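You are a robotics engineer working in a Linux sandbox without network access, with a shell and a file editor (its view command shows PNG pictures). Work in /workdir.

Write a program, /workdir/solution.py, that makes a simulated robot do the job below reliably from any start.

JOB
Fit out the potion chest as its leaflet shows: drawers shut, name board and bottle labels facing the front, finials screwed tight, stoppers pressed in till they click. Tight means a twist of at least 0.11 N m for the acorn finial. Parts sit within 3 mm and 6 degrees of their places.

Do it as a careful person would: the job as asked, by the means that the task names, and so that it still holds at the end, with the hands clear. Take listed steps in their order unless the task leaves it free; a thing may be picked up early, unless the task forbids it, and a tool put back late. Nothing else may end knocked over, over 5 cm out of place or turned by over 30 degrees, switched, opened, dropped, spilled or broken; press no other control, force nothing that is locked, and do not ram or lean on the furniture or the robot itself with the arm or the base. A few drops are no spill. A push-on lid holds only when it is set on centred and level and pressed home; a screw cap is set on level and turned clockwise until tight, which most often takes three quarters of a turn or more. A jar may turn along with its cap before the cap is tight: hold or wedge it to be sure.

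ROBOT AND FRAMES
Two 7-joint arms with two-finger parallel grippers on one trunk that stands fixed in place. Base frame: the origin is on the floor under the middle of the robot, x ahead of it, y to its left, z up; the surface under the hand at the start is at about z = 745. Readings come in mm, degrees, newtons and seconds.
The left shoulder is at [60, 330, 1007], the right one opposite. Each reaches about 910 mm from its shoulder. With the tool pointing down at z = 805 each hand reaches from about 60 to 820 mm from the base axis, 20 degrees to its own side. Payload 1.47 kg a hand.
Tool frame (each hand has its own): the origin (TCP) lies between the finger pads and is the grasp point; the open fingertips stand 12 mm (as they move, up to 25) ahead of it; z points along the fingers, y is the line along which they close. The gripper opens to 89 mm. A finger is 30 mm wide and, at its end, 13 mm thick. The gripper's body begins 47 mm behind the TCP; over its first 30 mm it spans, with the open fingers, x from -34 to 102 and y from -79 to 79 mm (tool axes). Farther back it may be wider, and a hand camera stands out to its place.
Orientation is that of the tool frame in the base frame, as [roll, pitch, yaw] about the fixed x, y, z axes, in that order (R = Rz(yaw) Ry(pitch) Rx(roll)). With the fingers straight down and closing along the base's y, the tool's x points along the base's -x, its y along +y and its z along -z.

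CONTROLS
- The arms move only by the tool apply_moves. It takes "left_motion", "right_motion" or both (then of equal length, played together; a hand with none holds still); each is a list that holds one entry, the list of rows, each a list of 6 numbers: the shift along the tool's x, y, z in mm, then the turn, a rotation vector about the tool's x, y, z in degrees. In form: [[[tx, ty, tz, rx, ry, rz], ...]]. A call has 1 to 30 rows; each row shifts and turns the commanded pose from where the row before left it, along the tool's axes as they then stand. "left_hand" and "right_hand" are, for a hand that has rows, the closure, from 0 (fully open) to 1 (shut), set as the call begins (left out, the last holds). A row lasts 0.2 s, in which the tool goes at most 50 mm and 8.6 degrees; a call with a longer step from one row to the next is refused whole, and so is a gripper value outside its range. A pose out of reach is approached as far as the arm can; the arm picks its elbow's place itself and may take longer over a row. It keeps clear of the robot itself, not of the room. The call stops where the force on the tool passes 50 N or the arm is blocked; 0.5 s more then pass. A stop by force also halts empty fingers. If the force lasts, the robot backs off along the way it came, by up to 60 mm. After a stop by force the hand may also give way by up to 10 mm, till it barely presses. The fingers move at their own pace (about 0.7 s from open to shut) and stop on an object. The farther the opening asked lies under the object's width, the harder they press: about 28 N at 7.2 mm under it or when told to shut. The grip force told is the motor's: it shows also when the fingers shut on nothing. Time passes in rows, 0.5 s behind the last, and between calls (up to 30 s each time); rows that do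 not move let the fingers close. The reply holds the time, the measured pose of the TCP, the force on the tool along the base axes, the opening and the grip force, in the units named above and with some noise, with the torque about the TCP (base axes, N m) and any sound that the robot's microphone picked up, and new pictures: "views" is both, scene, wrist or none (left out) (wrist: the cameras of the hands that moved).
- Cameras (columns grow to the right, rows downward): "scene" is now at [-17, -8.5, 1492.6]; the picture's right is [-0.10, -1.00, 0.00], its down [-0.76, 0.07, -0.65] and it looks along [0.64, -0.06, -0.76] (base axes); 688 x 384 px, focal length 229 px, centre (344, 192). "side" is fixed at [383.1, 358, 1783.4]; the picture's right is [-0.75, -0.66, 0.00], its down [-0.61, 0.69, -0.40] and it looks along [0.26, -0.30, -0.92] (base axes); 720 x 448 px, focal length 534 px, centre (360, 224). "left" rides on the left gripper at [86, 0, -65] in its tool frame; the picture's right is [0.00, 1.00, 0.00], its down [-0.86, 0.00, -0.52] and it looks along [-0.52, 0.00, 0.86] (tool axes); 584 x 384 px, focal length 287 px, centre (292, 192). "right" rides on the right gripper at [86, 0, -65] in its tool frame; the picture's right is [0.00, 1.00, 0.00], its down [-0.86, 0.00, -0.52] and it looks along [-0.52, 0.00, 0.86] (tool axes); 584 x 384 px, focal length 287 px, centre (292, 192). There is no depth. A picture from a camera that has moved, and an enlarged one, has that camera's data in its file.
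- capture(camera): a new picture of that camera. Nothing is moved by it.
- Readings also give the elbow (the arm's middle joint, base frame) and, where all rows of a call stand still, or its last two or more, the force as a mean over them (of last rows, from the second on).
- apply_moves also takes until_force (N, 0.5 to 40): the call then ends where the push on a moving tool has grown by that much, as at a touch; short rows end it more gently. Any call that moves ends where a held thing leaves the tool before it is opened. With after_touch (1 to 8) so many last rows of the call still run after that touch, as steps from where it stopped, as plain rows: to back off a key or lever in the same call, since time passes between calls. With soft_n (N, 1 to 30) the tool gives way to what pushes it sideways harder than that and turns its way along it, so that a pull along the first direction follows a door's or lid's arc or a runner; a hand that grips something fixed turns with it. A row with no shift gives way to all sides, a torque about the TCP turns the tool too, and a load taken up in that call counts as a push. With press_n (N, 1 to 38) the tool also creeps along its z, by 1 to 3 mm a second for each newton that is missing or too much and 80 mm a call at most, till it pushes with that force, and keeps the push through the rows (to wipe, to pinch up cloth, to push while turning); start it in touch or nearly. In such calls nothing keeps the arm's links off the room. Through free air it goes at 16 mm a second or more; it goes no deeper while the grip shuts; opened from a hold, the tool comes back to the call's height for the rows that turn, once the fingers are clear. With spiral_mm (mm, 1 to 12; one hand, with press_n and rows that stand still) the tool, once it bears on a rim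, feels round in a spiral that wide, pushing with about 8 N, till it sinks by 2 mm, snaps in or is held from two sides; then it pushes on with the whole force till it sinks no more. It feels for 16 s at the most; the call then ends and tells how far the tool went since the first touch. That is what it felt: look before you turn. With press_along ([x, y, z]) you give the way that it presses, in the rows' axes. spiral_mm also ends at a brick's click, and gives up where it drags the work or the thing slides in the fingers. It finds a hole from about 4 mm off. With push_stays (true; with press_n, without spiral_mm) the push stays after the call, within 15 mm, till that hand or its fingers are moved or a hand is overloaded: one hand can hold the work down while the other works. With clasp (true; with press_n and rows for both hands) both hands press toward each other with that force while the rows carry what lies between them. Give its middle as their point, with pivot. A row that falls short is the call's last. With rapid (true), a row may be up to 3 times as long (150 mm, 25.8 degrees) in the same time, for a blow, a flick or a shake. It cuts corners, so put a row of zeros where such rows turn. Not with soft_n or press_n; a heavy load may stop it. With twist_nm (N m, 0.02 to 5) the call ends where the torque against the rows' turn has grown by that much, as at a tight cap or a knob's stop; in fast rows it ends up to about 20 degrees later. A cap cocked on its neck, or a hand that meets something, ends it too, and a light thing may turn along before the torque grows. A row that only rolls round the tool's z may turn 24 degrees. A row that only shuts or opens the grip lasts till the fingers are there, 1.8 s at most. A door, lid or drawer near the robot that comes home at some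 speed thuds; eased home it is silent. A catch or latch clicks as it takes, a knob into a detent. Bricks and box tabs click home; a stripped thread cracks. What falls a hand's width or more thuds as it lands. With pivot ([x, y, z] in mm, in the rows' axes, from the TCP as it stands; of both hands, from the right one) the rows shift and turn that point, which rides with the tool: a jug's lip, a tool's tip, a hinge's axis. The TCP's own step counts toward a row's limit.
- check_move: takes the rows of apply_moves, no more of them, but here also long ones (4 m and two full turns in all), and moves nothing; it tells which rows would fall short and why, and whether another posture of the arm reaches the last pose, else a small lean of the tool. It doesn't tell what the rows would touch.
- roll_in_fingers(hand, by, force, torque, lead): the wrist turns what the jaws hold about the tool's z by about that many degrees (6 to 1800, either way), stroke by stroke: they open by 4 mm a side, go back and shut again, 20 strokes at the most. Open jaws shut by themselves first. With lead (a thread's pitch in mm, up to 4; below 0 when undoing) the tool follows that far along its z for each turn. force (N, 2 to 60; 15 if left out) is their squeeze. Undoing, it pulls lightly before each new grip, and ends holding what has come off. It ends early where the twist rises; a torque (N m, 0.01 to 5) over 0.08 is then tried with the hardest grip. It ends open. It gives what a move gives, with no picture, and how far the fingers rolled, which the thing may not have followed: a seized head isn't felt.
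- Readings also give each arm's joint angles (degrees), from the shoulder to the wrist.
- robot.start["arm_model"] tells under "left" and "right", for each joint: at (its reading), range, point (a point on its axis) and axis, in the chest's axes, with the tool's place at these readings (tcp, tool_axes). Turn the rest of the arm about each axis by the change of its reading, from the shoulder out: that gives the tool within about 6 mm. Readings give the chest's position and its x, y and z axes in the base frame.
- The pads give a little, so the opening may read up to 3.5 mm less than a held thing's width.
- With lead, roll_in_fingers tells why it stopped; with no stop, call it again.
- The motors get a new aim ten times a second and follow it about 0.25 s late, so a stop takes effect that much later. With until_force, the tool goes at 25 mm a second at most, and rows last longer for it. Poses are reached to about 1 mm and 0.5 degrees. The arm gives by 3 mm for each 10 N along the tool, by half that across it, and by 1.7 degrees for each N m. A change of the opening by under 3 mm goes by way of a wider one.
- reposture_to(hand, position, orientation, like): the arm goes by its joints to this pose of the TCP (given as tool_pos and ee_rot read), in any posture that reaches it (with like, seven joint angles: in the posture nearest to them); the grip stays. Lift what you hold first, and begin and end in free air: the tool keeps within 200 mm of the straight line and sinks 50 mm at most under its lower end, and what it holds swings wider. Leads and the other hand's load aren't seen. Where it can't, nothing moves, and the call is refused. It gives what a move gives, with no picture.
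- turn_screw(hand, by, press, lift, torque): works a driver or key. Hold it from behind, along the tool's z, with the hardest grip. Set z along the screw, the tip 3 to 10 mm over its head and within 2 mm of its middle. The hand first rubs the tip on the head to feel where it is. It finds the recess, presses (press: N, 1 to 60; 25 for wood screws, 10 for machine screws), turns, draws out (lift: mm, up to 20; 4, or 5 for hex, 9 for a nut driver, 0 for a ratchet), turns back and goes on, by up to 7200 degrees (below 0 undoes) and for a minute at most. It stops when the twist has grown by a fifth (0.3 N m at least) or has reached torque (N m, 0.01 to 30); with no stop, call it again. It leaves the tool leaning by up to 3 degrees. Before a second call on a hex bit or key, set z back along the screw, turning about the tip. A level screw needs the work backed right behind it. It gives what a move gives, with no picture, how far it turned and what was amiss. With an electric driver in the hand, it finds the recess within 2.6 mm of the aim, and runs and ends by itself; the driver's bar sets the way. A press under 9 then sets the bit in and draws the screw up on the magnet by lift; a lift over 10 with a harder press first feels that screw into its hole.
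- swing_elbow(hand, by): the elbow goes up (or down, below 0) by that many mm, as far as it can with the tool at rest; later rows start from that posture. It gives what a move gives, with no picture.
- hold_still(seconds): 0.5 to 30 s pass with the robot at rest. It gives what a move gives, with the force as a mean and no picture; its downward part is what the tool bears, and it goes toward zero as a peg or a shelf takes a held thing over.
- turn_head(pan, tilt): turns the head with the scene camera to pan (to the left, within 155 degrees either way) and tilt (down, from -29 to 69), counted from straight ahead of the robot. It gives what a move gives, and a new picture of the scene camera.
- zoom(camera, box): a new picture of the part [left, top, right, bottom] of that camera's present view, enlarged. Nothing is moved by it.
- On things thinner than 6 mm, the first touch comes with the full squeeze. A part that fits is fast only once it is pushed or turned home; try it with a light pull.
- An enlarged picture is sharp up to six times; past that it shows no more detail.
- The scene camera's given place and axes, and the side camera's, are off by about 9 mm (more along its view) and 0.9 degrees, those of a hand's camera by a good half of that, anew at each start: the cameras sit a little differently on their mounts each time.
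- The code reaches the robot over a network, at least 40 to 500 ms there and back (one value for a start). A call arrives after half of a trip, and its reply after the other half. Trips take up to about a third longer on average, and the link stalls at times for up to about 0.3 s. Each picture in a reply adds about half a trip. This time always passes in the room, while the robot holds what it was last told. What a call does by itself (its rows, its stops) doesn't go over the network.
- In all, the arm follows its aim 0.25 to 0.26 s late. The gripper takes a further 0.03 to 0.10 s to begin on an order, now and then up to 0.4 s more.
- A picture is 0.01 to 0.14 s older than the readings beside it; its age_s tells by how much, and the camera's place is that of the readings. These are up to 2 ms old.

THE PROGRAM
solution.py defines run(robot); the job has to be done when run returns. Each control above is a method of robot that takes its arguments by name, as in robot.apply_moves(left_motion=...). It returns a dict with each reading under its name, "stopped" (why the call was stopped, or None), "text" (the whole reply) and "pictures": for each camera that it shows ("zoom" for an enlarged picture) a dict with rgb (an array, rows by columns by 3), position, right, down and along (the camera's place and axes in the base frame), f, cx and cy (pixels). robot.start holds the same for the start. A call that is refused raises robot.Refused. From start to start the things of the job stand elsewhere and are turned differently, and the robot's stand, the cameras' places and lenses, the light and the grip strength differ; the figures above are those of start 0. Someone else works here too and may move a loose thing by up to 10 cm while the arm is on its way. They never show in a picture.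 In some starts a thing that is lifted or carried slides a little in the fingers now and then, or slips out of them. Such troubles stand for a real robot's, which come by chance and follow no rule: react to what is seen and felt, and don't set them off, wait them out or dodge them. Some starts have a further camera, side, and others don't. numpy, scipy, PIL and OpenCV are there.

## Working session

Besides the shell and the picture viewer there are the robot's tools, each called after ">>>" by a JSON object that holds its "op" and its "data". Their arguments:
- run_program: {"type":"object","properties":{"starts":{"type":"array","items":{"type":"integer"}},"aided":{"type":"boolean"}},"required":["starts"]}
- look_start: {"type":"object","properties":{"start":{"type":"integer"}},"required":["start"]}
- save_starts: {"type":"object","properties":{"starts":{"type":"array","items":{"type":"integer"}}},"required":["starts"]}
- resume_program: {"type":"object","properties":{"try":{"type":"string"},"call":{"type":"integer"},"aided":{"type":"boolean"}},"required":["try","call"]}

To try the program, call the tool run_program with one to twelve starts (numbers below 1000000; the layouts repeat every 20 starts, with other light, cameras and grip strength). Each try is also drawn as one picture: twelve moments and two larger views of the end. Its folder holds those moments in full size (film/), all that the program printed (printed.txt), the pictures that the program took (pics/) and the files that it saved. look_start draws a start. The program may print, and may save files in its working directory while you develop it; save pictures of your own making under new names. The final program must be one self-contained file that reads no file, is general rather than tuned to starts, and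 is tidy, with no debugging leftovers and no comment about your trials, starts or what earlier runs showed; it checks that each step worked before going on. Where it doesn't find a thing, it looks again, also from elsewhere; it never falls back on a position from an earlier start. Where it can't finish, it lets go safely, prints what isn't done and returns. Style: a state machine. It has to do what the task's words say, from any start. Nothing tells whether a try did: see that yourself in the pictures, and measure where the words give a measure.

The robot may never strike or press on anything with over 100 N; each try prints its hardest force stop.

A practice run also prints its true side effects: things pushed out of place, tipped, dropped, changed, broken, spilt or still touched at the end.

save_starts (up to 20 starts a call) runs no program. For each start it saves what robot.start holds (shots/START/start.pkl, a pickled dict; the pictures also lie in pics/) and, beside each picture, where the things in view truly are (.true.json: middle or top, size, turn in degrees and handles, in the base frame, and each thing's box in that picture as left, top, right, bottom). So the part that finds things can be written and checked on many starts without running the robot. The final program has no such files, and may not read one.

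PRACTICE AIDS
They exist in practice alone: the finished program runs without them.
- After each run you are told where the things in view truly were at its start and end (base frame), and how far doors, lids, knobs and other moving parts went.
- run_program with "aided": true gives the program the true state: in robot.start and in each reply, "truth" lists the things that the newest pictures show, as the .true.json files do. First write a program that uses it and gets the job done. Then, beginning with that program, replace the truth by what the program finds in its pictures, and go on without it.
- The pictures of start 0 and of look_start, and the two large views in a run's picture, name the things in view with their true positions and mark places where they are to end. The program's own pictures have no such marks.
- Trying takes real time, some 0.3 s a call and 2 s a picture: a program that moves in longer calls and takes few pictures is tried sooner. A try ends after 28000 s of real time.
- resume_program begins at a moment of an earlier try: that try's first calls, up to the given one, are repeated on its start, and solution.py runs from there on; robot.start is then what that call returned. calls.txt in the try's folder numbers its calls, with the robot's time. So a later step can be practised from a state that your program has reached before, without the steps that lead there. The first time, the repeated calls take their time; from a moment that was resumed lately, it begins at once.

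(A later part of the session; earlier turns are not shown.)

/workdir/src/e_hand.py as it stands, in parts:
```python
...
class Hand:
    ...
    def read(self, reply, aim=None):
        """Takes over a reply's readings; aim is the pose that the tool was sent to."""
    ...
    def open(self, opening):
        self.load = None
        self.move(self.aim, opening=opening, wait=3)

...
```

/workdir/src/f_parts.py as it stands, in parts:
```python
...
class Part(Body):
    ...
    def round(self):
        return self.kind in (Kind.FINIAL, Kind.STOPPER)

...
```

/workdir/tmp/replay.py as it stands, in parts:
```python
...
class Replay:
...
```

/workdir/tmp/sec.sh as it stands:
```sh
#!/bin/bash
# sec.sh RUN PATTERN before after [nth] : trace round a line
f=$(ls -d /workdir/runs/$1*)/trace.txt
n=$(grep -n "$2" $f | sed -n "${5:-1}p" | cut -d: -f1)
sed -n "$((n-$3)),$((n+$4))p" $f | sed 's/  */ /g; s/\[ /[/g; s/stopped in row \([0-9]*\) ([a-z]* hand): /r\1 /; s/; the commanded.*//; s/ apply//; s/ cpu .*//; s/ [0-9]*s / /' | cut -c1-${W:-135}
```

```bash
cd /workdir; cat src/d_vision.py src/g_scene.py
```

```text
# -------------------------------------------------------------------- vision

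@dataclass(eq=False)
class Eye:
    """What is learnt about a camera: how it sits off its nominal mount, its lens and its colour balance."""
    mount: np.ndarray = field(default_factory=pose)
    lens: float = 1.0
    gain: np.ndarray = None


@dataclass(eq=False)
class Body:
    """A modelled thing and where it is believed to be."""
    shape: Shape
    where: np.ndarray = None

    @property
    def middle(self):
        return apply(self.where, self.shape.middle)


def camera_of(picture):
    return framed(picture["position"], [picture[axis] for axis in ("right", "down", "along")])


class View:
    """One picture, with its camera's nominal pose and the bodies (the hand's fingers) that hide part of it."""

    def __init__(self, picture, nominal, eye, blinds):
        self.nominal, self.eye, self.blinds = nominal, eye, blinds
        self.focal, self.centre = picture["f"], np.array([picture["cx"], picture["cy"]])
        self.size = np.array(picture["rgb"].shape[1::-1])
        smooth = cv2.GaussianBlur(np.float32(picture["rgb"]), (0, 0), 0.7)
        colours = unburnt(smooth)
        if eye.gain is None:
            eye.gain = balance(colours[::2, ::2].reshape(-1, 3))
        self.image, colours = smooth * np.float32(eye.gain), colours * eye.gain
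        cells = colours * np.minimum(1, 255 / (colours.max(2, keepdims=True) + 1e-3)) // COLOUR_STEP
        self.cells = np.int32(cells) @ np.int32([COLOUR_LEVELS ** 2, COLOUR_LEVELS, 1])

    @property
    def camera(self):
        return self.nominal @ self.eye.mount

    def project(self, points):
        local = apply(inverse(self.camera), points)
        return self.centre + self.focal * self.eye.lens * local[..., :2] / np.maximum(local[..., 2:], 1)

    def rays(self, pixels):
        flat = (pixels - self.centre) / (self.focal * self.eye.lens)
        return unit(np.concatenate([flat, np.ones_like(flat[..., :1])], -1)) @ self.camera[:3, :3].T

    def on_level(self, rays, height):
        """Where rays from the camera meet the level plane at this height."""
        origin = self.camera[:3, 3]
        return origin + rays * (height - origin[2]) / np.minimum(rays[..., 2:], -1e-3)

    def scale(self, point):
        """Pixels for each mm at a point."""
        return self.focal / max(apply(inverse(self.camera), point)[2], 30)

    def shows(self, pixels, margin=2):
        return ((pixels > margin) & (pixels < self.size - margin)).all(-1)

    def takes_in(self, shape, where):
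        """Whether some of a shape at a pose is within the picture."""
        return self.shows(self.project(apply(where, shape.cloud[::5]))).mean() > 0.05

    def cells_at(self, pixels):
        spots = np.clip(pixels, 0, self.size - 1).astype(int)
        return self.cells[spots[..., 1], spots[..., 0]]

    def hidden_behind(self, rays, others):
        """How far each ray gets before it meets a finger or one of the other bodies."""
        depth, origin = np.full(len(rays), np.inf), self.camera[:3, 3]
        for body in self.blinds + list(others):
            towards = body.middle - origin
            if (towards @ towards - (rays @ towards) ** 2 < body.shape.radius ** 2).any():
                depth = np.minimum(depth, body.shape.cast(body.where, origin, rays)[0])
        return depth


LABEL = COLOUR_INDEX["cream"]
GROUND = [COLOUR_INDEX[name] for name in ("board", "grey")]
KNOB_STRESS = 8     # a drawer's knob is small, but it alone tells its front from its back


def compare(shape, poses, view, others=(), reach=0.0):
    """Slides the shape's image at each pose over the picture, by up to reach.

    Gives for each pose: how well its colours agree (-1 to 1), the share of it
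    that is in sight, and the level shift (x, y, z) at which they agree best.
    """
    middle = np.mean([apply(where, shape.middle) for where in poses], axis=0)
    cell = shape.radius / 20
    inner, slide = 27, int(reach / cell)
    origin, count = view.camera[:3, 3], np.arange(-inner - slide, inner + slide + 1)
    right = unit(np.cross(view.camera[:3, 1], middle - origin))
    screen = middle + cell * np.stack(np.meshgrid(count, count), -1) @ [right, np.cross(unit(middle - origin), right)]
    grid, rays = view.project(screen), unit(screen - origin)
    blocked = view.hidden_behind(rays.reshape(-1, 3), others).reshape(len(count), -1)
    in_sight = np.float32(view.shows(grid, 0) & (blocked > length(middle - origin)))
    chances = colour_table()[view.cells_at(grid)]
    own = sorted(set(shape.colours))
    against = 0.3 + 0.7 * chances[..., sorted(set(own + GROUND))].sum(-1)
    stress = {colour: KNOB_STRESS if colour == COLOUR_INDEX["gold"] != shape.colours[0] else 1 for colour in own}
    evidence = {colour: stress[colour] * (2 * chances[..., colour] - against) * in_sight for colour in own}
    spill = -chances[..., shape.colours[0]] * in_sight
    core = rays[slide:len(count) - slide, slide:len(count) - slide].reshape(-1, 3)
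    results = []
    for where in poses:
        drawn = shape.cast(where, origin, core)[1].reshape(2 * inner + 1, -1)
        mask = np.float32(drawn >= 0)
        layers = [(evidence[colour], np.float32(drawn == colour)) for colour in own]
        layers.append((spill, cv2.dilate(mask, np.ones((7, 7))) - mask))
        total = sum(cv2.matchTemplate(layer, stencil, cv2.TM_CCORR) for layer, stencil in layers)
        row, column = np.unravel_index(total.argmax(), total.shape)
        seen = (in_sight[row:row + len(mask), column:column + len(mask)] * mask).sum()
        shift = view.on_level(rays[row + inner, column + inner], middle[2]) - middle if slide else np.zeros(3)
        results.append((total[row, column] / max(seen, 0.3 * mask.sum(), 1), seen / max(mask.sum(), 1), *shift))
    return results


def match_edges(body, view, others, reach):
    """Seeks each of the body's visible edge points in the picture, up to reach pixels across the edge.

    Gives the points (in the body's axes), the directions of search, the pixels found and their weights.
    """
    origin = view.camera[:3, 3]
    points, along, first, second = body.shape.edges.transpose(1, 0, 2)
    towards = unit(apply(inverse(body.where), origin) - points)
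    facing = np.array([(first * towards).sum(1), (second * towards).sum(1)])
    sharp = (first * second).sum(1) < 0.9
    keep = (facing.prod(0) < 0) | (sharp & (facing.max(0) > 0.05))
    keep &= view.shows(view.project(apply(body.where, points)), 4)
    points, along = points[keep], along[keep]
    world = apply(body.where, points)
    pixels = view.project(world)
    tangent = unit(view.project(apply(body.where, points + 0.05 * along)) - pixels)
    across = tangent @ [[0, 1], [-1, 0]]

    # An edge shows where the model differs on its two sides and nothing stands in front.
    distance = np.linalg.norm(world - origin, axis=1)
    sides = [body.shape.cast(body.where, origin, view.rays(pixels + side * 0.6 * across)) for side in (-1, 1)]
    (depth_a, colour_a, normal_a), (depth_b, colour_b, normal_b) = sides
    slack = 1.0 + 4 / view.scale(body.middle)
    nearest, farthest = np.minimum(depth_a, depth_b), np.maximum(depth_a, depth_b)
    keep = (farthest > distance - slack) & (nearest < distance + 4 * slack)
    keep &= (colour_a != colour_b) | ((normal_a * normal_b).sum(1) < 0.9) | (farthest > nearest + 2 * slack)
    keep &= view.hidden_behind(view.rays(pixels), others) > distance - 0.5
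    points, pixels, tangent, across = points[keep], pixels[keep], tangent[keep], across[keep]
    colour_a, colour_b = colour_a[keep, None], colour_b[keep, None]
    if not len(points):
        return points, across, pixels, np.zeros(0)

    offsets = np.arange(-np.ceil(reach) - 3, np.ceil(reach) + 3.1, 0.5)
    line = pixels[:, None] + offsets[None, :, None] * across[:, None]
    profile = np.mean([cv2.remap(view.image, np.float32(line + shift * tangent[:, None] - 0.5), None, cv2.INTER_LINEAR,
                                 borderMode=cv2.BORDER_REPLICATE) for shift in (-1.2, 0, 1.2)], axis=0)
    contrast = np.linalg.norm(profile[:, 2:] - profile[:, :-2], axis=2)[:, 4:-4]
    cells = view.cells_at(line)

    def belongs(colour, other):
        """A background may have any colour but the other side's, and so may a printed label."""
        anything = (colour < 0) | (colour == LABEL) & (other == body.shape.colours[0]) & (other != LABEL)
        chance = colour_table()[cells, np.where(anything, other, colour)]
        return np.where(anything, 1 - chance, chance)

    before, after = belongs(colour_a, colour_b), belongs(colour_b, colour_a)
    agreement = (before[:, :-12] + before[:, 3:-9]) * (after[:, 12:] + after[:, 9:-3]) / 4
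    offsets, left, peak, right = offsets[6:-6], contrast[:, :-2], contrast[:, 1:-1], contrast[:, 2:]
    strength = np.sqrt(np.minimum(peak / 25, 1))
    merit = strength * (peak >= left) * (peak >= right) * (peak > 2) * (0.2 + agreement)
    best = np.arange(len(points)), (merit * np.exp(-(offsets / reach) ** 2)).argmax(1)
    found = offsets[best[1]] + 0.25 * (left - right)[best] / np.minimum((left - 2 * peak + right)[best], -1e-6)
    return points, across, pixels + np.clip(found, -reach, reach)[:, None] * across, merit[best]


RESTING = (20, 20, 0.03, 0.02, 0.02, 20)


def refine(bodies, views, others=(), slack=RESTING, axes=np.eye(4), reach=4.0, passes=4, eye=None):
    """Moves the bodies, and with eye also that camera's calibration, till their edges lie on the pictures'.

    slack tells how far each may shift along and turn about the given axes, and reach how far
    off (mm) they may be.  Gives for each body the share of its edge points that were found in place.
    """
    frame = axes[:3, :3]
    spread = np.r_[np.tile(slack, len(bodies)), (5, 5, 5, 1, 1, 1, 0.3) if eye else np.full(7, 1e-6)]
    moved = np.zeros(len(spread))
    for share in np.linspace(1, 0, passes) ** 1.5:
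        rows, gaps, weights, widths, owners = [], [], [], [], []
        for (index, body), view in product(enumerate(bodies), views):
            search = np.clip(share * reach * view.scale(body.middle), 2, 30)
            rest = [other for other in (*bodies, *others) if other is not body]
            points, across, found, weight = match_edges(body, view, rest, search)
            world = apply(body.where, points)
            local = apply(inverse(view.camera), world)
            flat = (across * local[:, :2]).sum(1) / local[:, 2]
            slope = view.focal * np.c_[across, -flat] / local[:, 2:]
            push = slope @ view.camera[:3, :3].T
            row = np.zeros((len(points), len(spread)))
            row[:, 6 * index:6 * index + 6] = np.c_[push @ frame, np.radians(np.cross(world - body.middle, push) @ frame)]
            row[:, -7:] = np.c_[-slope, -np.radians(np.cross(local, slope)), view.focal * flat / 100]
            rows.append(row)
            gaps.append(((view.project(world) - found) * across).sum(1))
            weights.append(weight)
            widths.append(np.full(len(points), search / 4))
            owners.append(np.full(len(points), index))
        rows, gaps, weights, widths, owners = map(np.concatenate, (rows, gaps, weights, widths, owners))
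        step = np.zeros(len(spread))
        for loosen in (4, 2, 1.5, 1, 1, 1):
            trust = 0.3 * weights / (1 + ((gaps + rows @ step) / (loosen * widths)) ** 2)
            step = -np.linalg.solve(rows.T @ (rows * trust[:, None]) + np.diag(spread ** -2.0),
                                    rows.T @ (trust * gaps) + moved / spread ** 2)
        moved += step
        for body, change in zip(bodies, step[:-7].reshape(-1, 2, 3) @ frame.T):
            middle = body.middle
            body.where = pose(middle + change[0], change[1]) @ pose(-middle) @ body.where
        if eye:
            eye.mount = eye.mount @ pose(step[-7:-4], step[-4:-1])
            eye.lens *= 1 + step[-1] / 100
    in_place = (np.abs(gaps + rows @ step) < 0.9) & (weights > 0.05)
    return [in_place[owners == index].sum() / max((owners == index).sum(), 20) for index in range(len(bodies))]


def patches(shape, view, height, others):
    """The areas of the shape's main colour that no other body explains: each one's size and its middle on a level."""
    mask = np.uint8(colour_table()[view.cells, shape.colours[0]] > 0.5)
    mask = cv2.morphologyEx(mask, cv2.MORPH_OPEN, np.ones((2, 2)))
    alike = [body for body in others if shape.colours[0] in body.shape.colours]
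    mask[rows, columns] = np.isinf(view.hidden_behind(view.rays(np.c_[columns, rows] + 0.5), alike))
    _, _, stats, middles = cv2.connectedComponentsWithStats(cv2.morphologyEx(mask, cv2.MORPH_CLOSE, np.ones((5, 5))))
    points = view.on_level(view.rays(middles[1:]), height)
    sizes = [area / (shape.radius * view.scale(point)) ** 2 for area, point in zip(stats[1:, cv2.CC_STAT_AREA], points)]
    return [(size, point) for size, point in zip(sizes, points) if 0.08 < size < 10]


def judge(shape, poses, views, others, reach):
    """The best of the poses by the colours in all the views: its agreement, its share in sight and the pose, shifted."""
    middle = apply(poses[0], shape.middle)
    views = [view for view in views if view.takes_in(shape, poses[0])]
    if not views:
        return 0.0, 0.0, poses[0]
    results = np.array([compare(shape, poses, view, others, reach) for view in views])
    weights = results[..., 1].mean(1) * [view.scale(middle) for view in views] + 1e-6
    means = np.average(results, axis=0, weights=weights)
    best = means[:, 0].argmax()
    return means[best, 0], results[:, best, 1].max(), nudged(poses[best], means[best, 2:])


# --------------------------------------------------------------------- scene

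TABLE_GUESS = 745.0
# Scores of a fit: enough for a thing that is expected there, for one that is sought, and to seek no further.
PRESENT, LIKELY, SURE = 0.4, 0.7, 1.1


def gap(frame, boxes, points, most=40.0):
    """The least distance from boxes, given in a frame, to any of the points."""
    local = frame[:3, :3].T @ (points - frame[:3, 3]).T
    low, high = boxes[:, ::2, None], boxes[:, 1::2, None]
    near = local[:, ((local > low.min(0) - most) & (local < high.max(0) + most)).all(0)]
    return np.sqrt((np.maximum(np.maximum(low - near, near - high), 0) ** 2).sum(1).min(initial=most ** 2))


def lowest(frame, boxes):
    """The height of the lowest corner of boxes that are given in a frame."""
    heights = boxes.reshape(-1, 3, 2) * frame[2, :3, None]
    return frame[2, 3] + heights.min(2).sum(1).min()


def bounds(shape):
    return np.c_[shape.low, shape.high].reshape(1, 6)


class Scene:
    """What is known about the project board and the things on it."""

    def __init__(self):
        self.board = Body(board_shape(), pose((0, 0, TABLE_GUESS + BOARD_THICKNESS)))
        self.rack, self.stand, self.leaflet = fixture_shapes()
        self.chest, self.parts = chest_part(), kit_parts()

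    @property
    def level(self):
        return self.board.where[2, 3]

    @property
    def disturbed(self):
        """Whether the work has begun, so that things may have fallen over or rolled away."""
        return any(part.tries for part in self.parts)

    def things(self, *but):
        """The loose things whose places are known."""
        return [part for part in [self.chest] + self.parts if part.seen and part not in but]

    def missing(self):
        return [part for part in [self.chest] + self.parts if not part.seen]

    def fittings(self):
        """The parts that the chest bears."""
        return [part for part in self.parts if part.in_chest is not None]

    def around(self, part):
        """The bodies that may hide a part."""
        riders = self.fittings() if not self.chest.seen else []
        return self.things(part, *riders) + [Body(shape, self.board.where) for shape in (self.rack, self.stand)]

    def obstacles(self, *but):
        """Points on all that is in the way; a chest that has left its place may be anywhere near it."""
        clouds = [apply(self.board.where, shape.cloud) for shape in (self.rack, self.stand, self.leaflet)]
        clouds.append(apply(self.board.where, self.board.shape.edges[:, 0]))
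        if not self.chest.seen and self.chest.where is not None:
            clouds.append(apply(self.chest.where, list(product(range(-210, 211, 15), range(-150, 151, 15), [STUD_TOP + 25]))))
        return np.vstack(clouds + [apply(part.where, part.shape.cloud) for part in self.things(*but)])

    def on_board(self, point, margin=0.0):
        return (np.abs(apply(inverse(self.board.where), point)[:2]) < BOARD_HALF + margin).all()

    def in_bounds(self, point):
        """Whether a part may be at a point: on the board, or on the table beside it but not under the leaflet."""
        u, v, _ = apply(inverse(self.board.where), point)
        return (self.on_board(point, 160 if self.disturbed else 20) and v > -BOARD_HALF[1] - 50
                and not (u < self.leaflet.high[0] and v > self.leaflet.low[1]))

    def ground(self, point):
        return self.level - BOARD_THICKNESS * (not self.on_board(point, 10))

    def resting(self, part, where):
        """The nearest pose in which the part stands or lies on the board or the table, or a stopper in its rack."""
        ground = self.ground(apply(where, part.shape.middle))
        if tilt_of(where) > 45:
            back = lying(where[:3, 3], np.degrees(np.arctan2(-where[0, 2], where[1, 2])))
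            where = spun(back, part.period * round(yaw_of(inverse(back) @ where) / part.period))
        else:
            where = upright(where[:3, 3], yaw_of(where))
            if part.kind is Kind.STOPPER and gap(self.board.where, bounds(self.rack), where[None, :3, 3]) < 8:
                ground += RACK_FLOOR
        return raised(where, ground - apply(where, part.shape.corners)[:, 2].min())

    def place(self, part, where):
        """Notes where a thing is; what the chest bears goes along with the chest."""
        part.where, part.seen = where, True
        if part.in_chest is not None:
            part.in_chest = inverse(self.chest.where) @ where
        if part is self.chest:
            for fitting in self.fittings():
                fitting.where = where @ fitting.in_chest

    def set_level(self, level):
        rise = level - self.level
        for body in [self.board] + self.things():
            body.where = raised(body.where, rise)

    def find_board(self, views):
        """Fits the project board, with its front towards the robot, to the views."""
        shape, best = self.board.shape, (0.3, 0, None)
        for view in views:
            for _, point in patches(shape, view, self.level, ()):
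                guess = pose(point)
                for reach in (200, 100, 50):
                    poses = [upright(guess[:3, 3], yaw) for yaw in range(-150, -29, 4)]
                    result = judge(shape, poses, views, (), reach)
                    guess = result[2]
                best = best_of([best, result])
        if best[2] is None:
            return False
        board = Body(shape, raised(best[2], self.level - best[2][2, 3]))
        for reach in (40, 15):
            share = refine([board], views, reach=reach)[0]
        self.board = board if share > 0.1 else self.board
        return share > 0.1

    def fit(self, part, where, views, reach, slack=RESTING, axes=np.eye(4), turns=True):
        """From a rough pose of a part: how well the pose that is fitted to the views agrees with them, and that pose."""
        body, others = Body(part.shape, where), self.around(part)
        views = [view for view in views if view.takes_in(part.shape, where)]
        if not views:
            return 0.0, where
        refine([body], views, others, slack, axes, reach, passes=3)
        angles = range(0, 360, part.period) if turns else [0]
        agreement, _, where = judge(part.shape, [spun(body.where, angle) for angle in angles], views, others, 0)
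        # On a round bottle only the label tells the turn, and the label's printed border may pass for its edge.
        bodies = [Body(part.shape, spun(where, angle)) for angle in ((0, -10, 10) if part.period < 30 else [0])]
        share, body = best_of((refine([body], views, others, slack, axes, reach=2.5, passes=3)[0], body) for body in bodies)
        return agreement + share, body.where

    def fit_either(self, part, view, firm, loose, axes, turns=False):
        """Fits a part from two starts, each a pose and a slack; the loose one counts only where it is clearly better."""
        firm, loose = (self.fit(part, where, [view], reach, slack, axes, turns)
                       for (where, slack), reach in ((firm, 4), (loose, 7)))
        apart = np.abs(apply(loose[1], part.shape.corners) - apply(firm[1], part.shape.corners)).max()
        return loose if apart > 2.5 and loose[0] > firm[0] + 0.1 else firm

    def find(self, part, views):
        """Seeks a part in the views, standing or fallen over; gives the best score and its pose."""
        yaws = [0] if part.round else range(0, 360 if part.kind is Kind.NAME_BOARD else part.period, 12)
        best = self.seek(part, views, upright, yaws)
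        if best[0] < SURE and self.disturbed and part.waist:
            fallen = self.seek(part, views, lying, range(0, 360, 15))
            best = fallen if fallen[0] > best[0] + 0.1 else best
        return best

    def seek(self, part, views, attitude, yaws):
        """Seeks a part in one attitude, anywhere on or beside the board."""
        others, shape = self.around(part), part.shape
        height = apply(self.resting(part, attitude(self.board.middle)), shape.middle)[2]
        leads = [(abs(np.log(size / 1.2)) - np.log(view.scale(point)), point, view) for view in views
                 for size, point in patches(shape, view, height, others) if self.in_bounds(point)]
        best, tried = (0.0, None), []
        for _, point, view in sorted(leads, key=lambda lead: lead[0]):
            if best[0] > SURE or len(tried) == 8:
                break
            if sum(length(point - earlier) < 0.7 * shape.radius for earlier in tried) > 1:
                continue
            tried.append(point)
            for reach in (0.8, 0.2):
                poses = [self.resting(part, attitude(point, yaw) @ pose(-shape.middle)) for yaw in yaws]
                agreement, _, where = judge(shape, poses, [view], others, reach * shape.radius)
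                point = apply(where, shape.middle)
            vacant = all(length(point - other.middle) > 15 for other in self.things(part))
            if agreement > 0.15 and vacant and self.in_bounds(point):
                best = best_of([best, self.fit(part, where, views, 2 + shape.radius / 8)])
        return best

    def in_sight(self, part, view):
        """How well a part's colours agree with a view where it is believed to be, and the share of it in sight."""
        return judge(part.shape, [part.where], [view], self.around(part), 6)[:2]

    def bare(self, point, view):
        """Whether a view shows no edges of anything unknown on the board round a point."""
        pixels = view.project(point + np.array(list(product(range(-36, 37, 3), range(-36, 37, 3), [0]))))
        in_sight = view.shows(pixels) & np.isinf(view.hidden_behind(view.rays(pixels), self.around(None)))
        columns, rows = np.clip(pixels, 0, view.size - 1).astype(int).T
        shades = np.where(in_sight[:, None], np.log(view.image[rows, columns] + 5), np.nan).reshape(25, 25, 3)
        return sum((np.abs(np.diff(shades, axis=axis)).max(2) > 0.25).sum() for axis in (0, 1)) < 25

    def update(self, part, views, turns=True, least=LIKELY):
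        """Corrects the pose of a thing that lies on the board, or seeks it anew; gives whether it is in the views."""
        best = self.fit(part, self.resting(part, part.where), views, 5, turns=turns) if part.seen else (0.0, None)
        if best[0] < SURE:
            part.seen = False
            best = best_of([best, self.find(part, views)])
        if best[0] > least:
            self.place(part, self.resting(part, best[1]))
        return part.seen

    def calibrate(self, eye, views):
        """Finds how a camera sits on its hand from views of the things from all sides."""
        for reach in (18, 6, 2):
            things = [part for part in self.things() if part.kind is not Kind.STOPPER]
            refine(things, views, reach=reach, eye=eye, passes=5 if reach > 10 else 3)
            if reach == 6:
                for board_reach in (20, 6):
                    refine([self.board], views, self.things(), reach=board_reach)
                for part in [self.chest] + self.parts:
                    if not part.seen or max(self.in_sight(part, view)[1] for view in views) > 0.8:
                        self.update(part, views)
```

```bash
cd /workdir; W=165 tmp/sec.sh 037_start124 "right finial is not between" 42 14; echo; W=165 tmp/sec.sh 037_start125 "left finial is not between" 36 3
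```

```text
== ALIGN call 333 right finial right
334 repos r [552.2 -19.2 961.1] F [-0.6 0.7 -0.8] w 23.1 J7 130.8 
335 repos r [551.7 -18.8 1050.2] F [-1.1 -0.7 -1. ] w 23.1 J7 127.3 
336 repos r [602.9 -300.7 1050.4] F [-0.5 -0.1 -0.6] w 23.1 J7 4.1 
337 repos r [603.1 -300.4 1030.7] F [0.1 0.1 0.3] w 23.1 J7 4.1 
338 capture right [('acorn finial', [611.0, -300.0, 1008.0], 13.0, 4)] 
 fit chest 0.78 [-0.36 -0.08 -0.22] [-0.18 -0.09 -0.41] @ [565.22 -202.63 854.38] -89.8
 fit chest 0.67 [0.13 -4.05 0.25] [-0.43 0.06 -0.17] @ [561.25 -203.16 854.85] -89.5
 fit right finial 1.13 [0.05 0.17 -0.07] [0.02 0. 0. ] @ [604.67 -299.8 996.32] 90.6
 fit right finial 1.12 [0.09 0.39 -0.45] [0.8 0.03 0.02] @ [604.45 -299.76 995.94] 90.7
 hold [-0.18 -0.05 0. ] [-0. -0.02 -0. ] true-est [10.3 0.25 -8.39] 4 0
339 r [603.1 -300.2 1030.3] F [0.3 0.1 -0.3] w 23.1 J7 4.8 
340 r [602.2 -301.4 1010. ] F [0.1 0. -0.7] w 23.1 J7 4.7 3.0 
341 capture right [('acorn finial', [610.0, -301.0, 988.0], 13.0, 4)] 
 fit chest 0.76 [-0.16 -0.06 -0.46] [-0.19 -0.06 -0.01] @ [564.85 -202.62 854.15] -89.8
 fit chest 0.53 [-0.21 -6.4 -0.53] [-0.56 -0.08 -1.07] @ [558.51 -202.6 854.07] -90.8
 fit right finial 1.08 [0.05 0.06 -0.03] [0.02 -0. -0. ] @ [603.62 -300.87 976.09] 90.1
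 fit right finial 1.02 [0.07 0.78 -1.67] [-1.71 -0.03 -0.11] @ [602.9 -300.85 974.45] 90.0
 hold [-0.07 -0.05 0. ] [0. -0.02 0. ] true-est [10.44 0.13 -8.58] 4 0
== INSERT call 341 right finial right
342 r [601.6 -299.8 1008.3] F [0.8 0.2 -0.3] w 23.1 J7 5.0 
343 r [602.6 -299.7 1007.1] F [0.4 -0.3 0.3] w 23.1 J7 5.4 
344 r [602.9 -300.1 1008.5] F [0.2 0.3 0.2] w 23.1 J7 4.2 
345 r [601.4 -300.2 1008.6] F [0. -0.6 -0.7] w 23.1 J7 5.0 
346 r [601.4 -300.3 1008.3] F [0.9 0.1 -0.5] w 23.1 J7 5.0 
347 r [602.7 -300.7 1008.2] F [0.3 -0.6 0.4] w 23.1 J7 4.9 
348 r [602.7 -300.5 1007.8] F [-0.3 0.1 -0.7] w 23.1 J7 5.4 
349 r [601.3 -300.9 998.1] F [-0.3 0.1 -0.8] w 23.1 J7 4.8 4.0 
350 r [601.3 -300.9 998.2] F [0.9 -0.3 -0.5] w 33.0 J7 4.8 ['heard: thud']
351 r [601. -300.6 1075.1] F [-0.5 -0.9 0.2] w 33.0 J7 4.8 
== CHOOSE call 351 right finial right
== APPROACH call 351 right finial right
352 r [601.2 -300.4 1075.4] F [0. -0.1 -0.1] w 49.1 J7 4.8 
353 repos r [602.3 -299.9 1057.4] F [-0.6 0.3 0.5] w 49.1 J7 62.8 
354 capture right 
 fit chest 0.76 [-1.08 0.73 -1.1 ] [0.03 -0.02 0.64] @ [565.25 -201.65 853.51] -89.1
 fit chest 0.65 [-1.33 -2.36 -1.18] [-0.09 0.14 2.07] @ [562.16 -201.4 853.42] -87.7
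== GRASP call 354 right finial right
355 r [603.2 -299.1 1056.8] F [-0.1 0.4 0.3] w 49.1 J7 62.1 
356 r [604.2 -299.4 977.3] F [0.5 -0.2 0.1] w 49.1 J7 62.0 3.0 
357 capture right 
 fit right finial -0.05 [-0.07 4.77 -0. ] [0. 0. 0.71] @ [601.33 -294.98 963.53] 31.5
 TROUBLE the right finial is not between the fingers
== RECOVER call 357 right finial right
358 r [604.1 -299.4 977.2] F [-0.4 0.3 -1.1] w 61.1 J7 62.0 
359 r [603.6 -298.8 1035.6] F [-1. 0.4 0.6] w 61.1 J7 62.1 12 
== CHOOSE call 359 right finial right
== SEARCH call 359 right finial right
360 r [603.6 -298.8 1035.9] F [-0.4 0.3 -0.8] w 88.8 J7 62.1 
361 repos r [569.5 -287.5 1056.8] F [0.7 -0.7 -0.6] w 88.8 J7 -153.9 
362 capture right 
 fit chest 1.54 [0.69 -0.2 0.57] [0.03 -0.03 -0.31] @ [565.12 -202.38 855.18] -89.4
 fit chest 1.54 [0.68 -0.21 0.62] [0.02 -0.03 -0.32] @ [565.11 -202.37 855.22] -89.4
 fit right finial -0.44 [0.11 0.2 3.64] [-0.02 0. 0.01] @ [604.09 -299.56 964.38] -89.4
 fit right finial -0.57 [-0.16 0.11 4.51] [1.03 -0.37 0.17] @ [604.64 -298.34 970.58] -88.9
363 r [569.5 -287.5 1056.9] F [-0.2 -0.2 -0.3] w 88.8 J7 -153.8 
364 repos r [492.3 -265. 1130.5] F [-1. -0.6 -0.2] w 88.8 J7 -150.1 

224 capture right [('acorn finial', [600.0, -80.0, 996.0], 92.0, 0)] 
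 fit chest 0.97 [0.29 0.43 0.3 ] [-0.1 -0.02 0. ] @ [566.36 -179.09 854.76] -88.1
 fit chest 0.83 [-0.32 -4.93 0.66] [-0.47 -0.13 0.31] @ [560.98 -178.65 855.12] -87.8
 fit left finial 1.14 [-0.63 0.26 -0.08] [0.03 0.01 0.01] @ [600.04 -80.66 996.45] 91.7
 fit left finial 1.36 [0.05 1.76 -3.34] [10.52 -0.33 -0.92] @ [598.51 -80.03 993.19] 90.7
 hold [-2.7 -0.06 2.64] [0.09 -10.52 1. ] true-est [2.27 0.03 -2.22] 0 11
225 r [585.3 -81.2 1019.8] F [-0.1 -0.2 -0.9] w 23.9 J7 37.1 
226 r [585.8 -81. 998.7] F [0. 0.1 -0.5] w 23.9 J7 38.4 3.0 
227 capture right [('acorn finial', [602.0, -80.0, 980.0], 93.0, 10)] 
 fit chest 1.08 [-0.06 -0.01 -0.12] [-0.13 -0.05 0.02] @ [566.18 -179.08 854.34] -88.1
 fit chest 0.86 [0.84 -2.78 -0.76] [-0.06 0.12 0.25] @ [563.43 -180.06 853.7 ] -87.9
 fit left finial 1.32 [-0.05 0.03 -0.02] [-0.01 0. 0. ] @ [600.97 -80.72 976.06] 92.0
 fit left finial 1.40 [-0.09 -0.13 0.37] [4.9 -0.24 -0.77] @ [601.13 -80.75 976.44] 91.2
 hold [-0.03 0.05 0. ] [-0. 0.01 -0. ] true-est [2.79 -0.64 -2.98] 10 0
== INSERT call 227 left finial right
228 r [585.7 -80.4 996.6] F [-0.1 -0.3 -0.5] w 23.9 J7 39.3 
229 r [585.6 -80.5 996.2] F [0.9 -0.2 -0.5] w 23.9 J7 40.0 
230 r [586. -81. 991.5] F [0.1 -0.3 -0.3] w 23.9 J7 40.2 4.0 ['r7 TOUCH
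231 r [586.5 -81.2 991.3] F [0. 0.2 4.2] w 23.9 J7 39.8 4.0 
232 r [586.6 -81.1 991.3] F [-1.1 -0.4 4.3] w 23.9 J7 39.8 4.0 
233 r [586.6 -81. 991.3] F [-0.7 -1.7 3.6] w 23.9 J7 39.8 4.0 
234 r [586.7 -81. 991.3] F [-1.1 -0.4 4.1] w 23.9 J7 39.8 4.0 
235 r [586.6 -81. 991.4] F [0. -0.8 -0.3] w 33.3 J7 39.9 ['heard: thud']
236 r [586.4 -82.2 1067.1] F [0.2 0.3 0. ] w 33.3 J7 34.7 
== CHOOSE call 236 left finial right
== APPROACH call 236 left finial right
237 r [586.5 -82.3 1066.8] F [0.5 0.5 -0.4] w 49.2 J7 34.7 
238 repos r [602.9 -80.2 1061.9] F [0.3 0.4 -0.1] w 49.5 J7 -36.6 
239 capture right 
 fit chest 1.11 [0.18 0.14 -1.14] [-0.26 0.07 -0.06] @ [566.11 -179.34 853.32] -88.2
 fit chest 1.10 [0.21 0.14 -1.18] [-0.28 0.08 -0.05] @ [566.1 -179.37 853.28] -88.1
== GRASP call 239 left finial right
240 r [602.5 -81.3 1060.3] F [-0.7 -0.6 0.7] w 49.3 J7 -36.5 
241 r [602.5 -80.6 982.1] F [-0.2 -0.8 0.9] w 49.3 J7 -36.4 3.0 
242 capture right 
 fit left finial -0.01 [0.5 3.13 0.01] [0. -0. 1.16] @ [600.73 -83.38 967.56] 152.8
 TROUBLE the left finial is not between the fingers
== RECOVER call 242 left finial right
243 r [602.5 -80.5 982.3] F [1.3 0.3 0. ] w 61.3 J7 -36.4 
244 r [603.1 -81.1 1041.7] F [0. -0.3 0.1] w 61.3 J7 -36.4 12 
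```

```bash
cd /workdir; cat tmp/replay.py | head -40; ls tmp/*.py | tr '\n' ' '; head -5 runs/037_start124/calls.txt; grep -n "right.png\|views" runs/037_start124/calls.txt | head -3
```

```text
"replay(run, index or (state,nth)) -> job restored at that state with a robot that replays the log"
from lib import *
exec(compile(open('/workdir/tmp/dev.py').read(),'dev.py','exec'),globals())
LOG=sys.stdout
class Lazy(dict):
    def __getitem__(s,k): return cv2.imread(dict.__getitem__(s,'file'))[...,::-1].copy() if k=='rgb' else dict.__getitem__(s,k)
class Replay:
    Refused=Refused
    def __init__(s,run):
        s.start,s.log=pickle.load(open(glob.glob(f'/workdir/runs/{run}*/log.pkl')[0],'rb'));s.n=0
        s.dir=glob.glob(f'/workdir/runs/{run}*/')[0];s.files={}
        for side in('left','right','scene','zoom'):
            fs=[f for f in sorted(glob.glob(s.dir+f'pics/*_{side}.png'),key=lambda f:int(os.path.basename(f).split('_')[0])) if '/000_' not in f]
            es=[r['pictures'] for _,_,r in s.log if isinstance(r,dict) and side in r.get('pictures',{})]
            for e,f in zip(es[::-1],fs[::-1]):
                if e[side]['rgb'] is None: e[side]=Lazy(e[side],file=f)
        s.states=pickle.load(open(glob.glob(f'/workdir/runs/{run}*/states.pkl')[0],'rb'))
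    def __getattr__(s,name):
        def call(**kw):
            if s.n>=len(s.log) or s.log[s.n][0]!=name: raise SystemExit(f'diverged at {s.n+1}: {name} {str(kw)[:200]}')
            s.n+=1;r=s.log[s.n-1][2]
            if isinstance(r,str): raise Refused(r)
            return r
        return call
def job_at(run,call,name=None):
    R=Replay(run);job=Job(R);n,st,S=[x for x in R.states if x[0]<=call and name in(None,x[1])][-1];R.n=n
    last=[r for _,_,r in R.log[:n] if not isinstance(r,str) and 'left_tool_pos' in r]
    for h in job.hands: h.read(last[-1] if last else R.start)
    restore(job,S);return job,State[st]
def side_of(entry):
    n,kw,r=entry
    if isinstance(r,str): return None
    return kw['camera'] if n=='capture' else ('left' if 'left_motion' in kw else 'right') if kw.get('views') else None
def view_at(job,call):
    R=job.robot;r=R.log[call-1][2];h=[h for h in job.hands if h.side==side_of(R.log[call-1])][0]
    h.read([r for _,_,r in R.log[:call] if not isinstance(r,str) and 'left_tool_pos' in r][-1]);v=h.view(r);v.truth=r.get('truth');return v
tmp/arm.py tmp/ba.py tmp/ba2.py tmp/base.py tmp/dev.py tmp/devmain.py tmp/ed.py tmp/exp.py tmp/expmain.py tmp/fitchest.py tmp/fitcol.py tmp/fitparts.py tmp/force.py tmp/holds.py tmp/lay.py tmp/lib.py tmp/mock.py tmp/mont.py tmp/pfit.py tmp/rect.py tmp/regen.py tmp/replay.py tmp/resmain.py tmp/resume.py tmp/sfm.py tmp/stress.py tmp/t1.py tmp/t10.py tmp/t11.py tmp/t12.py tmp/t13.py tmp/t14.py tmp/t15.py tmp/t16.py tmp/t17.py tmp/t18.py tmp/t19.py tmp/t2.py tmp/t20.py tmp/t21.py tmp/t22.py tmp/t23.py tmp/t24.py tmp/t25.py tmp/t26.py tmp/t27.py tmp/t28.py tmp/t29.py tmp/t3.py tmp/t30.py tmp/t31.py tmp/t4.py tmp/t5.py tmp/t6.py tmp/t7.py tmp/t7b.py tmp/t8.py tmp/t9.py tmp/tplan.py tmp/v1.py tmp/v2.py tmp/v3.py tmp/v4.py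 tmp/v5.py tmp/v6.py tmp/v7.py 1 1.5 s reposture_to
2 2.3 s apply_moves
3 4.1 s reposture_to
4 4.9 s apply_moves
5 20.1 s reposture_to
```

```bash
cd /workdir; W=165 tmp/sec.sh 037_start124 "FORCED SPARE right" 14 8; echo; W=165 tmp/sec.sh 037_start129 "FORCED DROP teal" 0 42 | grep -v "^[0-9]* [lr] "
```

```text
321 r [565.2 -108.5 1050.6] F [0.2 -0.7 -0.1] w 48.4 J7 -153.2 
322 repos r [551.8 -19.2 972.9] F [0.1 -1.4 0. ] w 48.4 J7 128.9 
323 repos r [551.8 -18.6 872. ] F [0.5 0. -0.1] w 48.4 J7 131.9 
324 capture right 
 fit right finial 1.38 [-0.64 0.16 -0. ] [0. -0. -3.43] @ [551.09 -25.76 770.6 ] -2.7
== GRASP call 324 right finial right
325 r [550.4 -19.2 872.5] F [0.1 0.3 0.5] w 48.4 J7 131.9 
326 r [550.5 -19.1 796.6] F [0.4 -0.1 -0.4] w 48.4 J7 134.7 3.0 
327 capture right [('acorn finial', [551.0, -26.0, 770.0], -79.0, 0)] 
 fit right finial 1.38 [0.12 0.16 -0. ] [0. -0. -1.72] @ [551.21 -25.59 770.6 ] -0.9
328 r [552.2 -19.1 793.5] F [0.5 0. 0.1] w 48.4 J7 135.6 
329 r [551.4 -17.9 793.7] F [0.5 0.8 -1.2] w 48.4 J7 135.7 
330 r [551.1 -18.9 793.4] F [0.3 -0.5 0.3] w 48.4 J7 136.0 
331 r [551.2 -18.9 793.6] F [-0.6 -0.4 1.1] w 23.1 J7 136.0 
 FORCED SPARE right finial [0. 6.91 40.27] 18 False
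== LIFT call 331 right finial right
332 r [551.8 -18.6 871.1] F [0.6 1.2 -0.5] w 23.1 J7 133.7 12 
333 capture right [('acorn finial', [552.0, -25.0, 848.0], -79.0, 1)] 
 fit right finial 0.84 [-0.28 4.95 -1.61] [0.01 0. 0. ] @ [551.7 -20.44 846.2 ] -0.9
 fit right finial 1.15 [0.26 7.55 -10.96] [4.43 0.04 -0.25] @ [552.3 -17.85 836.85] -1.2
 hold [-10.57 -0.23 8.09] [-0.13 -4.43 0.22] true-est [10.25 0.15 -8.39] 1 4
== ALIGN call 333 right finial right
334 repos r [552.2 -19.2 961.1] F [-0.6 0.7 -0.8] w 23.1 J7 130.8 

 FORCED DROP teal bottle
== RECOVER call 392 teal bottle right
== CHOOSE call 393 teal bottle right
== SEARCH call 393 teal bottle right
395 repos r [370.5 34.2 1031.3] F [0.1 -0.2 0.6] w 88.8 J7 -120.1 
396 capture right 
 fit teal bottle 1.23 [-0.86 1.27 -0. ] [0. 0. -122.62] @ [485.47 36.98 789.16] -110.6
== CHOOSE call 396 teal bottle right
== APPROACH call 396 teal bottle right
398 repos r [486.2 36.8 913.4] F [1. -0.4 0.3] w 43.6 J7 -108.6 
399 capture right 
 fit teal bottle 1.25 [0.72 0.09 -0. ] [0. 0. 37.62] @ [485.3 36.28 789.16] -73.0
== CHOOSE call 399 teal bottle right
== APPROACH call 399 teal bottle right
401 repos r [485.2 36.5 913.4] F [0. -0.1 0. ] w 32.7 J7 -146.2 
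402 capture right 
 fit teal bottle 1.30 [-0.09 0.11 -0. ] [0. 0. -34.22] @ [485.39 36.39 789.16] -107.2
== CHOOSE call 402 teal bottle right
== APPROACH call 402 teal bottle right
404 repos r [485.5 36.4 913.3] F [0. -0.1 -0.1] w 43.7 J7 -111.5 
405 capture right 
 fit teal bottle 1.25 [0.16 -0.24 -0. ] [0. 0. 33.41] @ [485.11 36.32 789.16] -73.8
== CHOOSE call 405 teal bottle right
== APPROACH call 405 teal bottle right
407 repos r [485.3 36.2 913.5] F [0.4 1. 0.5] w 33.3 J7 -144.7 
408 capture right 
 fit teal bottle 1.23 [0.1 0.2 -0. ] [0. 0. -33.95] @ [485.34 36.28 789.16] -107.8
== CHOOSE call 408 teal bottle right
== APPROACH call 408 teal bottle right
410 repos r [484.7 36.6 913.5] F [0.2 0.4 -0.4] w 43.8 J7 -110.7 
411 capture right 
 fit teal bottle 1.24 [0.05 -0.3 -0. ] [0. 0. 32.69] @ [485.04 36.33 789.16] -75.1
== CHOOSE call 411 teal bottle right
== APPROACH call 411 teal bottle right
413 repos r [485. 36.1 913.3] F [0.2 -1.5 0.1] w 34.6 J7 -143.9 
```

```bash
cd /workdir/tmp; cat > pic.py <<'EOF'
"pic.py RUN call call ... -> tmp/pic.png"
from replay import *
R=Replay(sys.argv[1]); ims=[]
for c in sys.argv[2:]:
    r=R.log[int(c)-1][2]; p=list(r['pictures'].values())[0]; im=np.ascontiguousarray(p['rgb'][...,::-1]); im=cv2.resize(im,(584,384))
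    cv2.putText(im,c,(5,20),0,0.7,(0,0,255),2); ims.append(im)
while len(ims)%2: ims.append(ims[0]*0)
cv2.imwrite('/workdir/tmp/pic.png',np.vstack([np.hstack(ims[i:i+2]) for i in range(0,len(ims),2)]))
EOF
python pic.py 037_start124 273 331 333 338
```

```text
Traceback (most recent call last):
  File "/workdir/tmp/pic.py", line 5, in <module>
    r=R.log[int(c)-1][2]; p=list(r['pictures'].values())[0]; im=np.ascontiguousarray(p['rgb'][...,::-1]); im=cv2.resize(im,(584,384))
                            ~~~~~~~~~~~~~~~~~~~~~~~~~~~~^^^
IndexError: list index out of range
```

```bash
cd /workdir/tmp; python pic.py 037_start129 399 402 && cp pic.png pic1.png; python pic.py 037_start124 327 333;  python - <<'EOF'
import cv2,numpy as np
a=cv2.imread('/workdir/tmp/pic1.png');b=cv2.imread('/workdir/tmp/pic.png');cv2.imwrite('/workdir/tmp/pic.png',np.vstack([a,b]))
EOF
sed -n 1,200p ../src/c_models.py | grep -n "def bottle_shape" -A22; cat holds.py
```

```text
63:def bottle_shape(colour):
64-    outline, half, _ = BOTTLES[colour]
65-    front = outline[outline[:, 1] < -0.5 * outline[:, 1].max()]
66-    front = front[np.argsort(front[:, 0])]
67-    across = np.linspace(-half, half, 7)
68-    label = np.c_[across, np.interp(across, *front.T)]
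69-    label = np.vstack([label - (0, 0.15), label[[0, -1]] + (0, 0.3)])
70-    return Shape([(colour, loft(outline, (1, 0), (1, 47.1), (0.8, 50))), (colour, lathe((11.25, 50), (8.1, 57.7))),
71-                  (colour, lathe((8.1, 57.7), (9.8, BOTTLE_HEIGHT))), ("cream", loft(label, (1, 20.4), (1, 43.6))),
72-                  ("black", lathe((6.9, BOTTLE_HEIGHT - 0.1), (6.9, BOTTLE_HEIGHT + 0.02)))])
73-
74-
75-def finial_shape():
76-    return Shape([("gold", lathe((10.4, 0), (13, 4), (13, 13.5))),
77-                  ("gold", lathe((12.2, 13.5), (11.9, 21), (8.5, 28.1), (3.6, 31.7), (1.8, 33)))])
78-
79-
80-def stopper_shape():
81-    return Shape([("cork", lathe((9.6, PLUG_LENGTH), (10.45, 10.2), (10.4, 13), (9.9, 22.1), (8, 25.1), (3.2, 26.6))),
82-                  ("wood", lathe((4.6, 0), (5.85, 1.8), (5.85, PLUG_LENGTH)))])
83-
84-
85-def board_shape():
import re,sys,glob,numpy as np
for f in sorted(glob.glob(f'/workdir/runs/{sys.argv[1]}*/trace.txt')):
    st='';N=0
    for l in open(f):
        if l.startswith('=='): st=' '.join(l.split()[1:-3]).replace('call ','')
        if l.startswith('      hold'):
            v=[np.array(x.split(),float) for x in re.findall(r'\[(.*?)\]',l)];N+=1
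            tl=l.split(']')[-1].split()
            big=np.abs(v[0]).max()>1.6 or abs(v[1][1])>1.5 or (len(v)>2 and (np.abs(v[2]).max()>2.4 or abs(int(tl[0])-int(tl[1]))>2))
            if big and ('name' not in st or len(sys.argv)>2): print(f.split('/')[-2][9:],st,v[0].round(1),round(v[1][1],1),'T',v[2].round(1) if len(v)>2 else '',*tl)
```

View /workdir/tmp/pic.png

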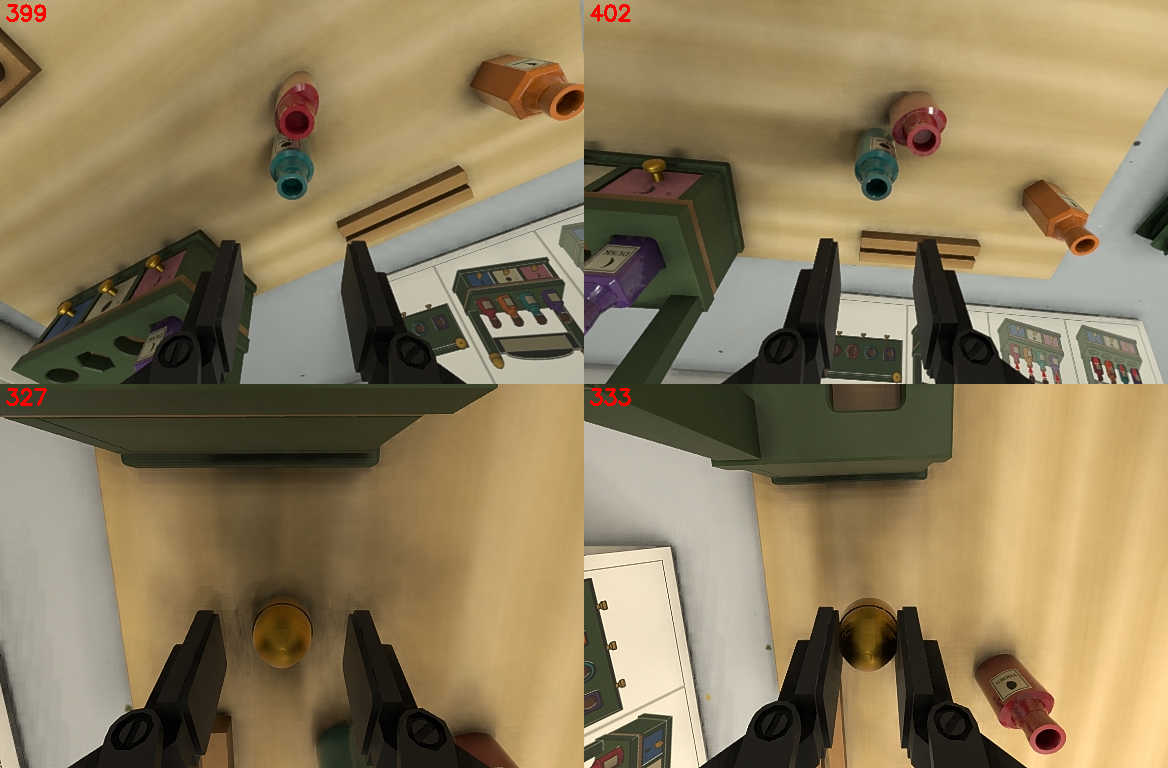

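```bash
cd /workdir/tmp; python holds.py 03[23] | head -60; cat > loose.py <<'EOF'
import re,sys,glob,numpy as np
out=[]
for f in sorted(glob.glob(f'/workdir/runs/{sys.argv[1]}*/trace.txt')):
    L=open(f).read().split('\n')
    for i,l in enumerate(L):
        if l.startswith('      hold') and sys.argv[2] in L[i-1] and sys.argv[2] in L[i-2]:
            g=lambda l:(float(l.split('[')[0].split()[-1]),np.array(re.findall(r'\[(.*?)\]',l)[0].split(),float))
            a,b=g(L[i-2]),g(L[i-1])
            if np.linalg.norm(a[1]-b[1])>2.5: out.append((round(b[0]-a[0],2),f.split('/')[-2][9:],a[0],b[1].round(1)))
print(len(out))
for o in sorted(out,key=lambda o:-o[0])[:12]: print(*o)
EOF
python loose.py 03[2367] finial; python loose.py 03[2367] stopper
```

```text
93 ALIGN 67 pink drawer [-0.6  0.   1.6] -4.2 T [ 0.4 -0.1  0.8] 4 5
99 ALIGN 69 pink drawer [-0.   0.   2.1] -4.1 T [-0.3 -0.2  1. ] 5 4
115 ALIGN 158 blue drawer [-3.4 -0.3 16.5] -7.6 T [-0.2 -0.5  0.3] 8 7
119 ALIGN 243 right finial [-1.2  0.1  4.3] 1.9 T [ 1.8  0.1 -1.7] 0 2
58
0.31 124 0.84 [  0.3   7.6 -11. ]
0.27 105 0.56 [ 0.  -4.8  3.1]
0.24 119 1.08 [-0.1  1.2 -4.3]
0.24 108 0.97 [0.4 7.  5.2]
0.22 108 1.0 [0.1 4.6 4.3]
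0.22 125 1.14 [ 0.   1.8 -3.3]
0.21 104 1.01 [-0.   6.3  4.1]
0.2 105 0.79 [ 0.1  8.2 -5.5]
0.17 120 0.85 [-0.5  1.1 -3.8]
0.17 125 0.94 [ 0.1  3.3 -6.7]
0.14 101 0.98 [ 0.2  2.1 -2.8]
0.14 128 1.1 [ 0.2 -0.2  4.4]
0
```

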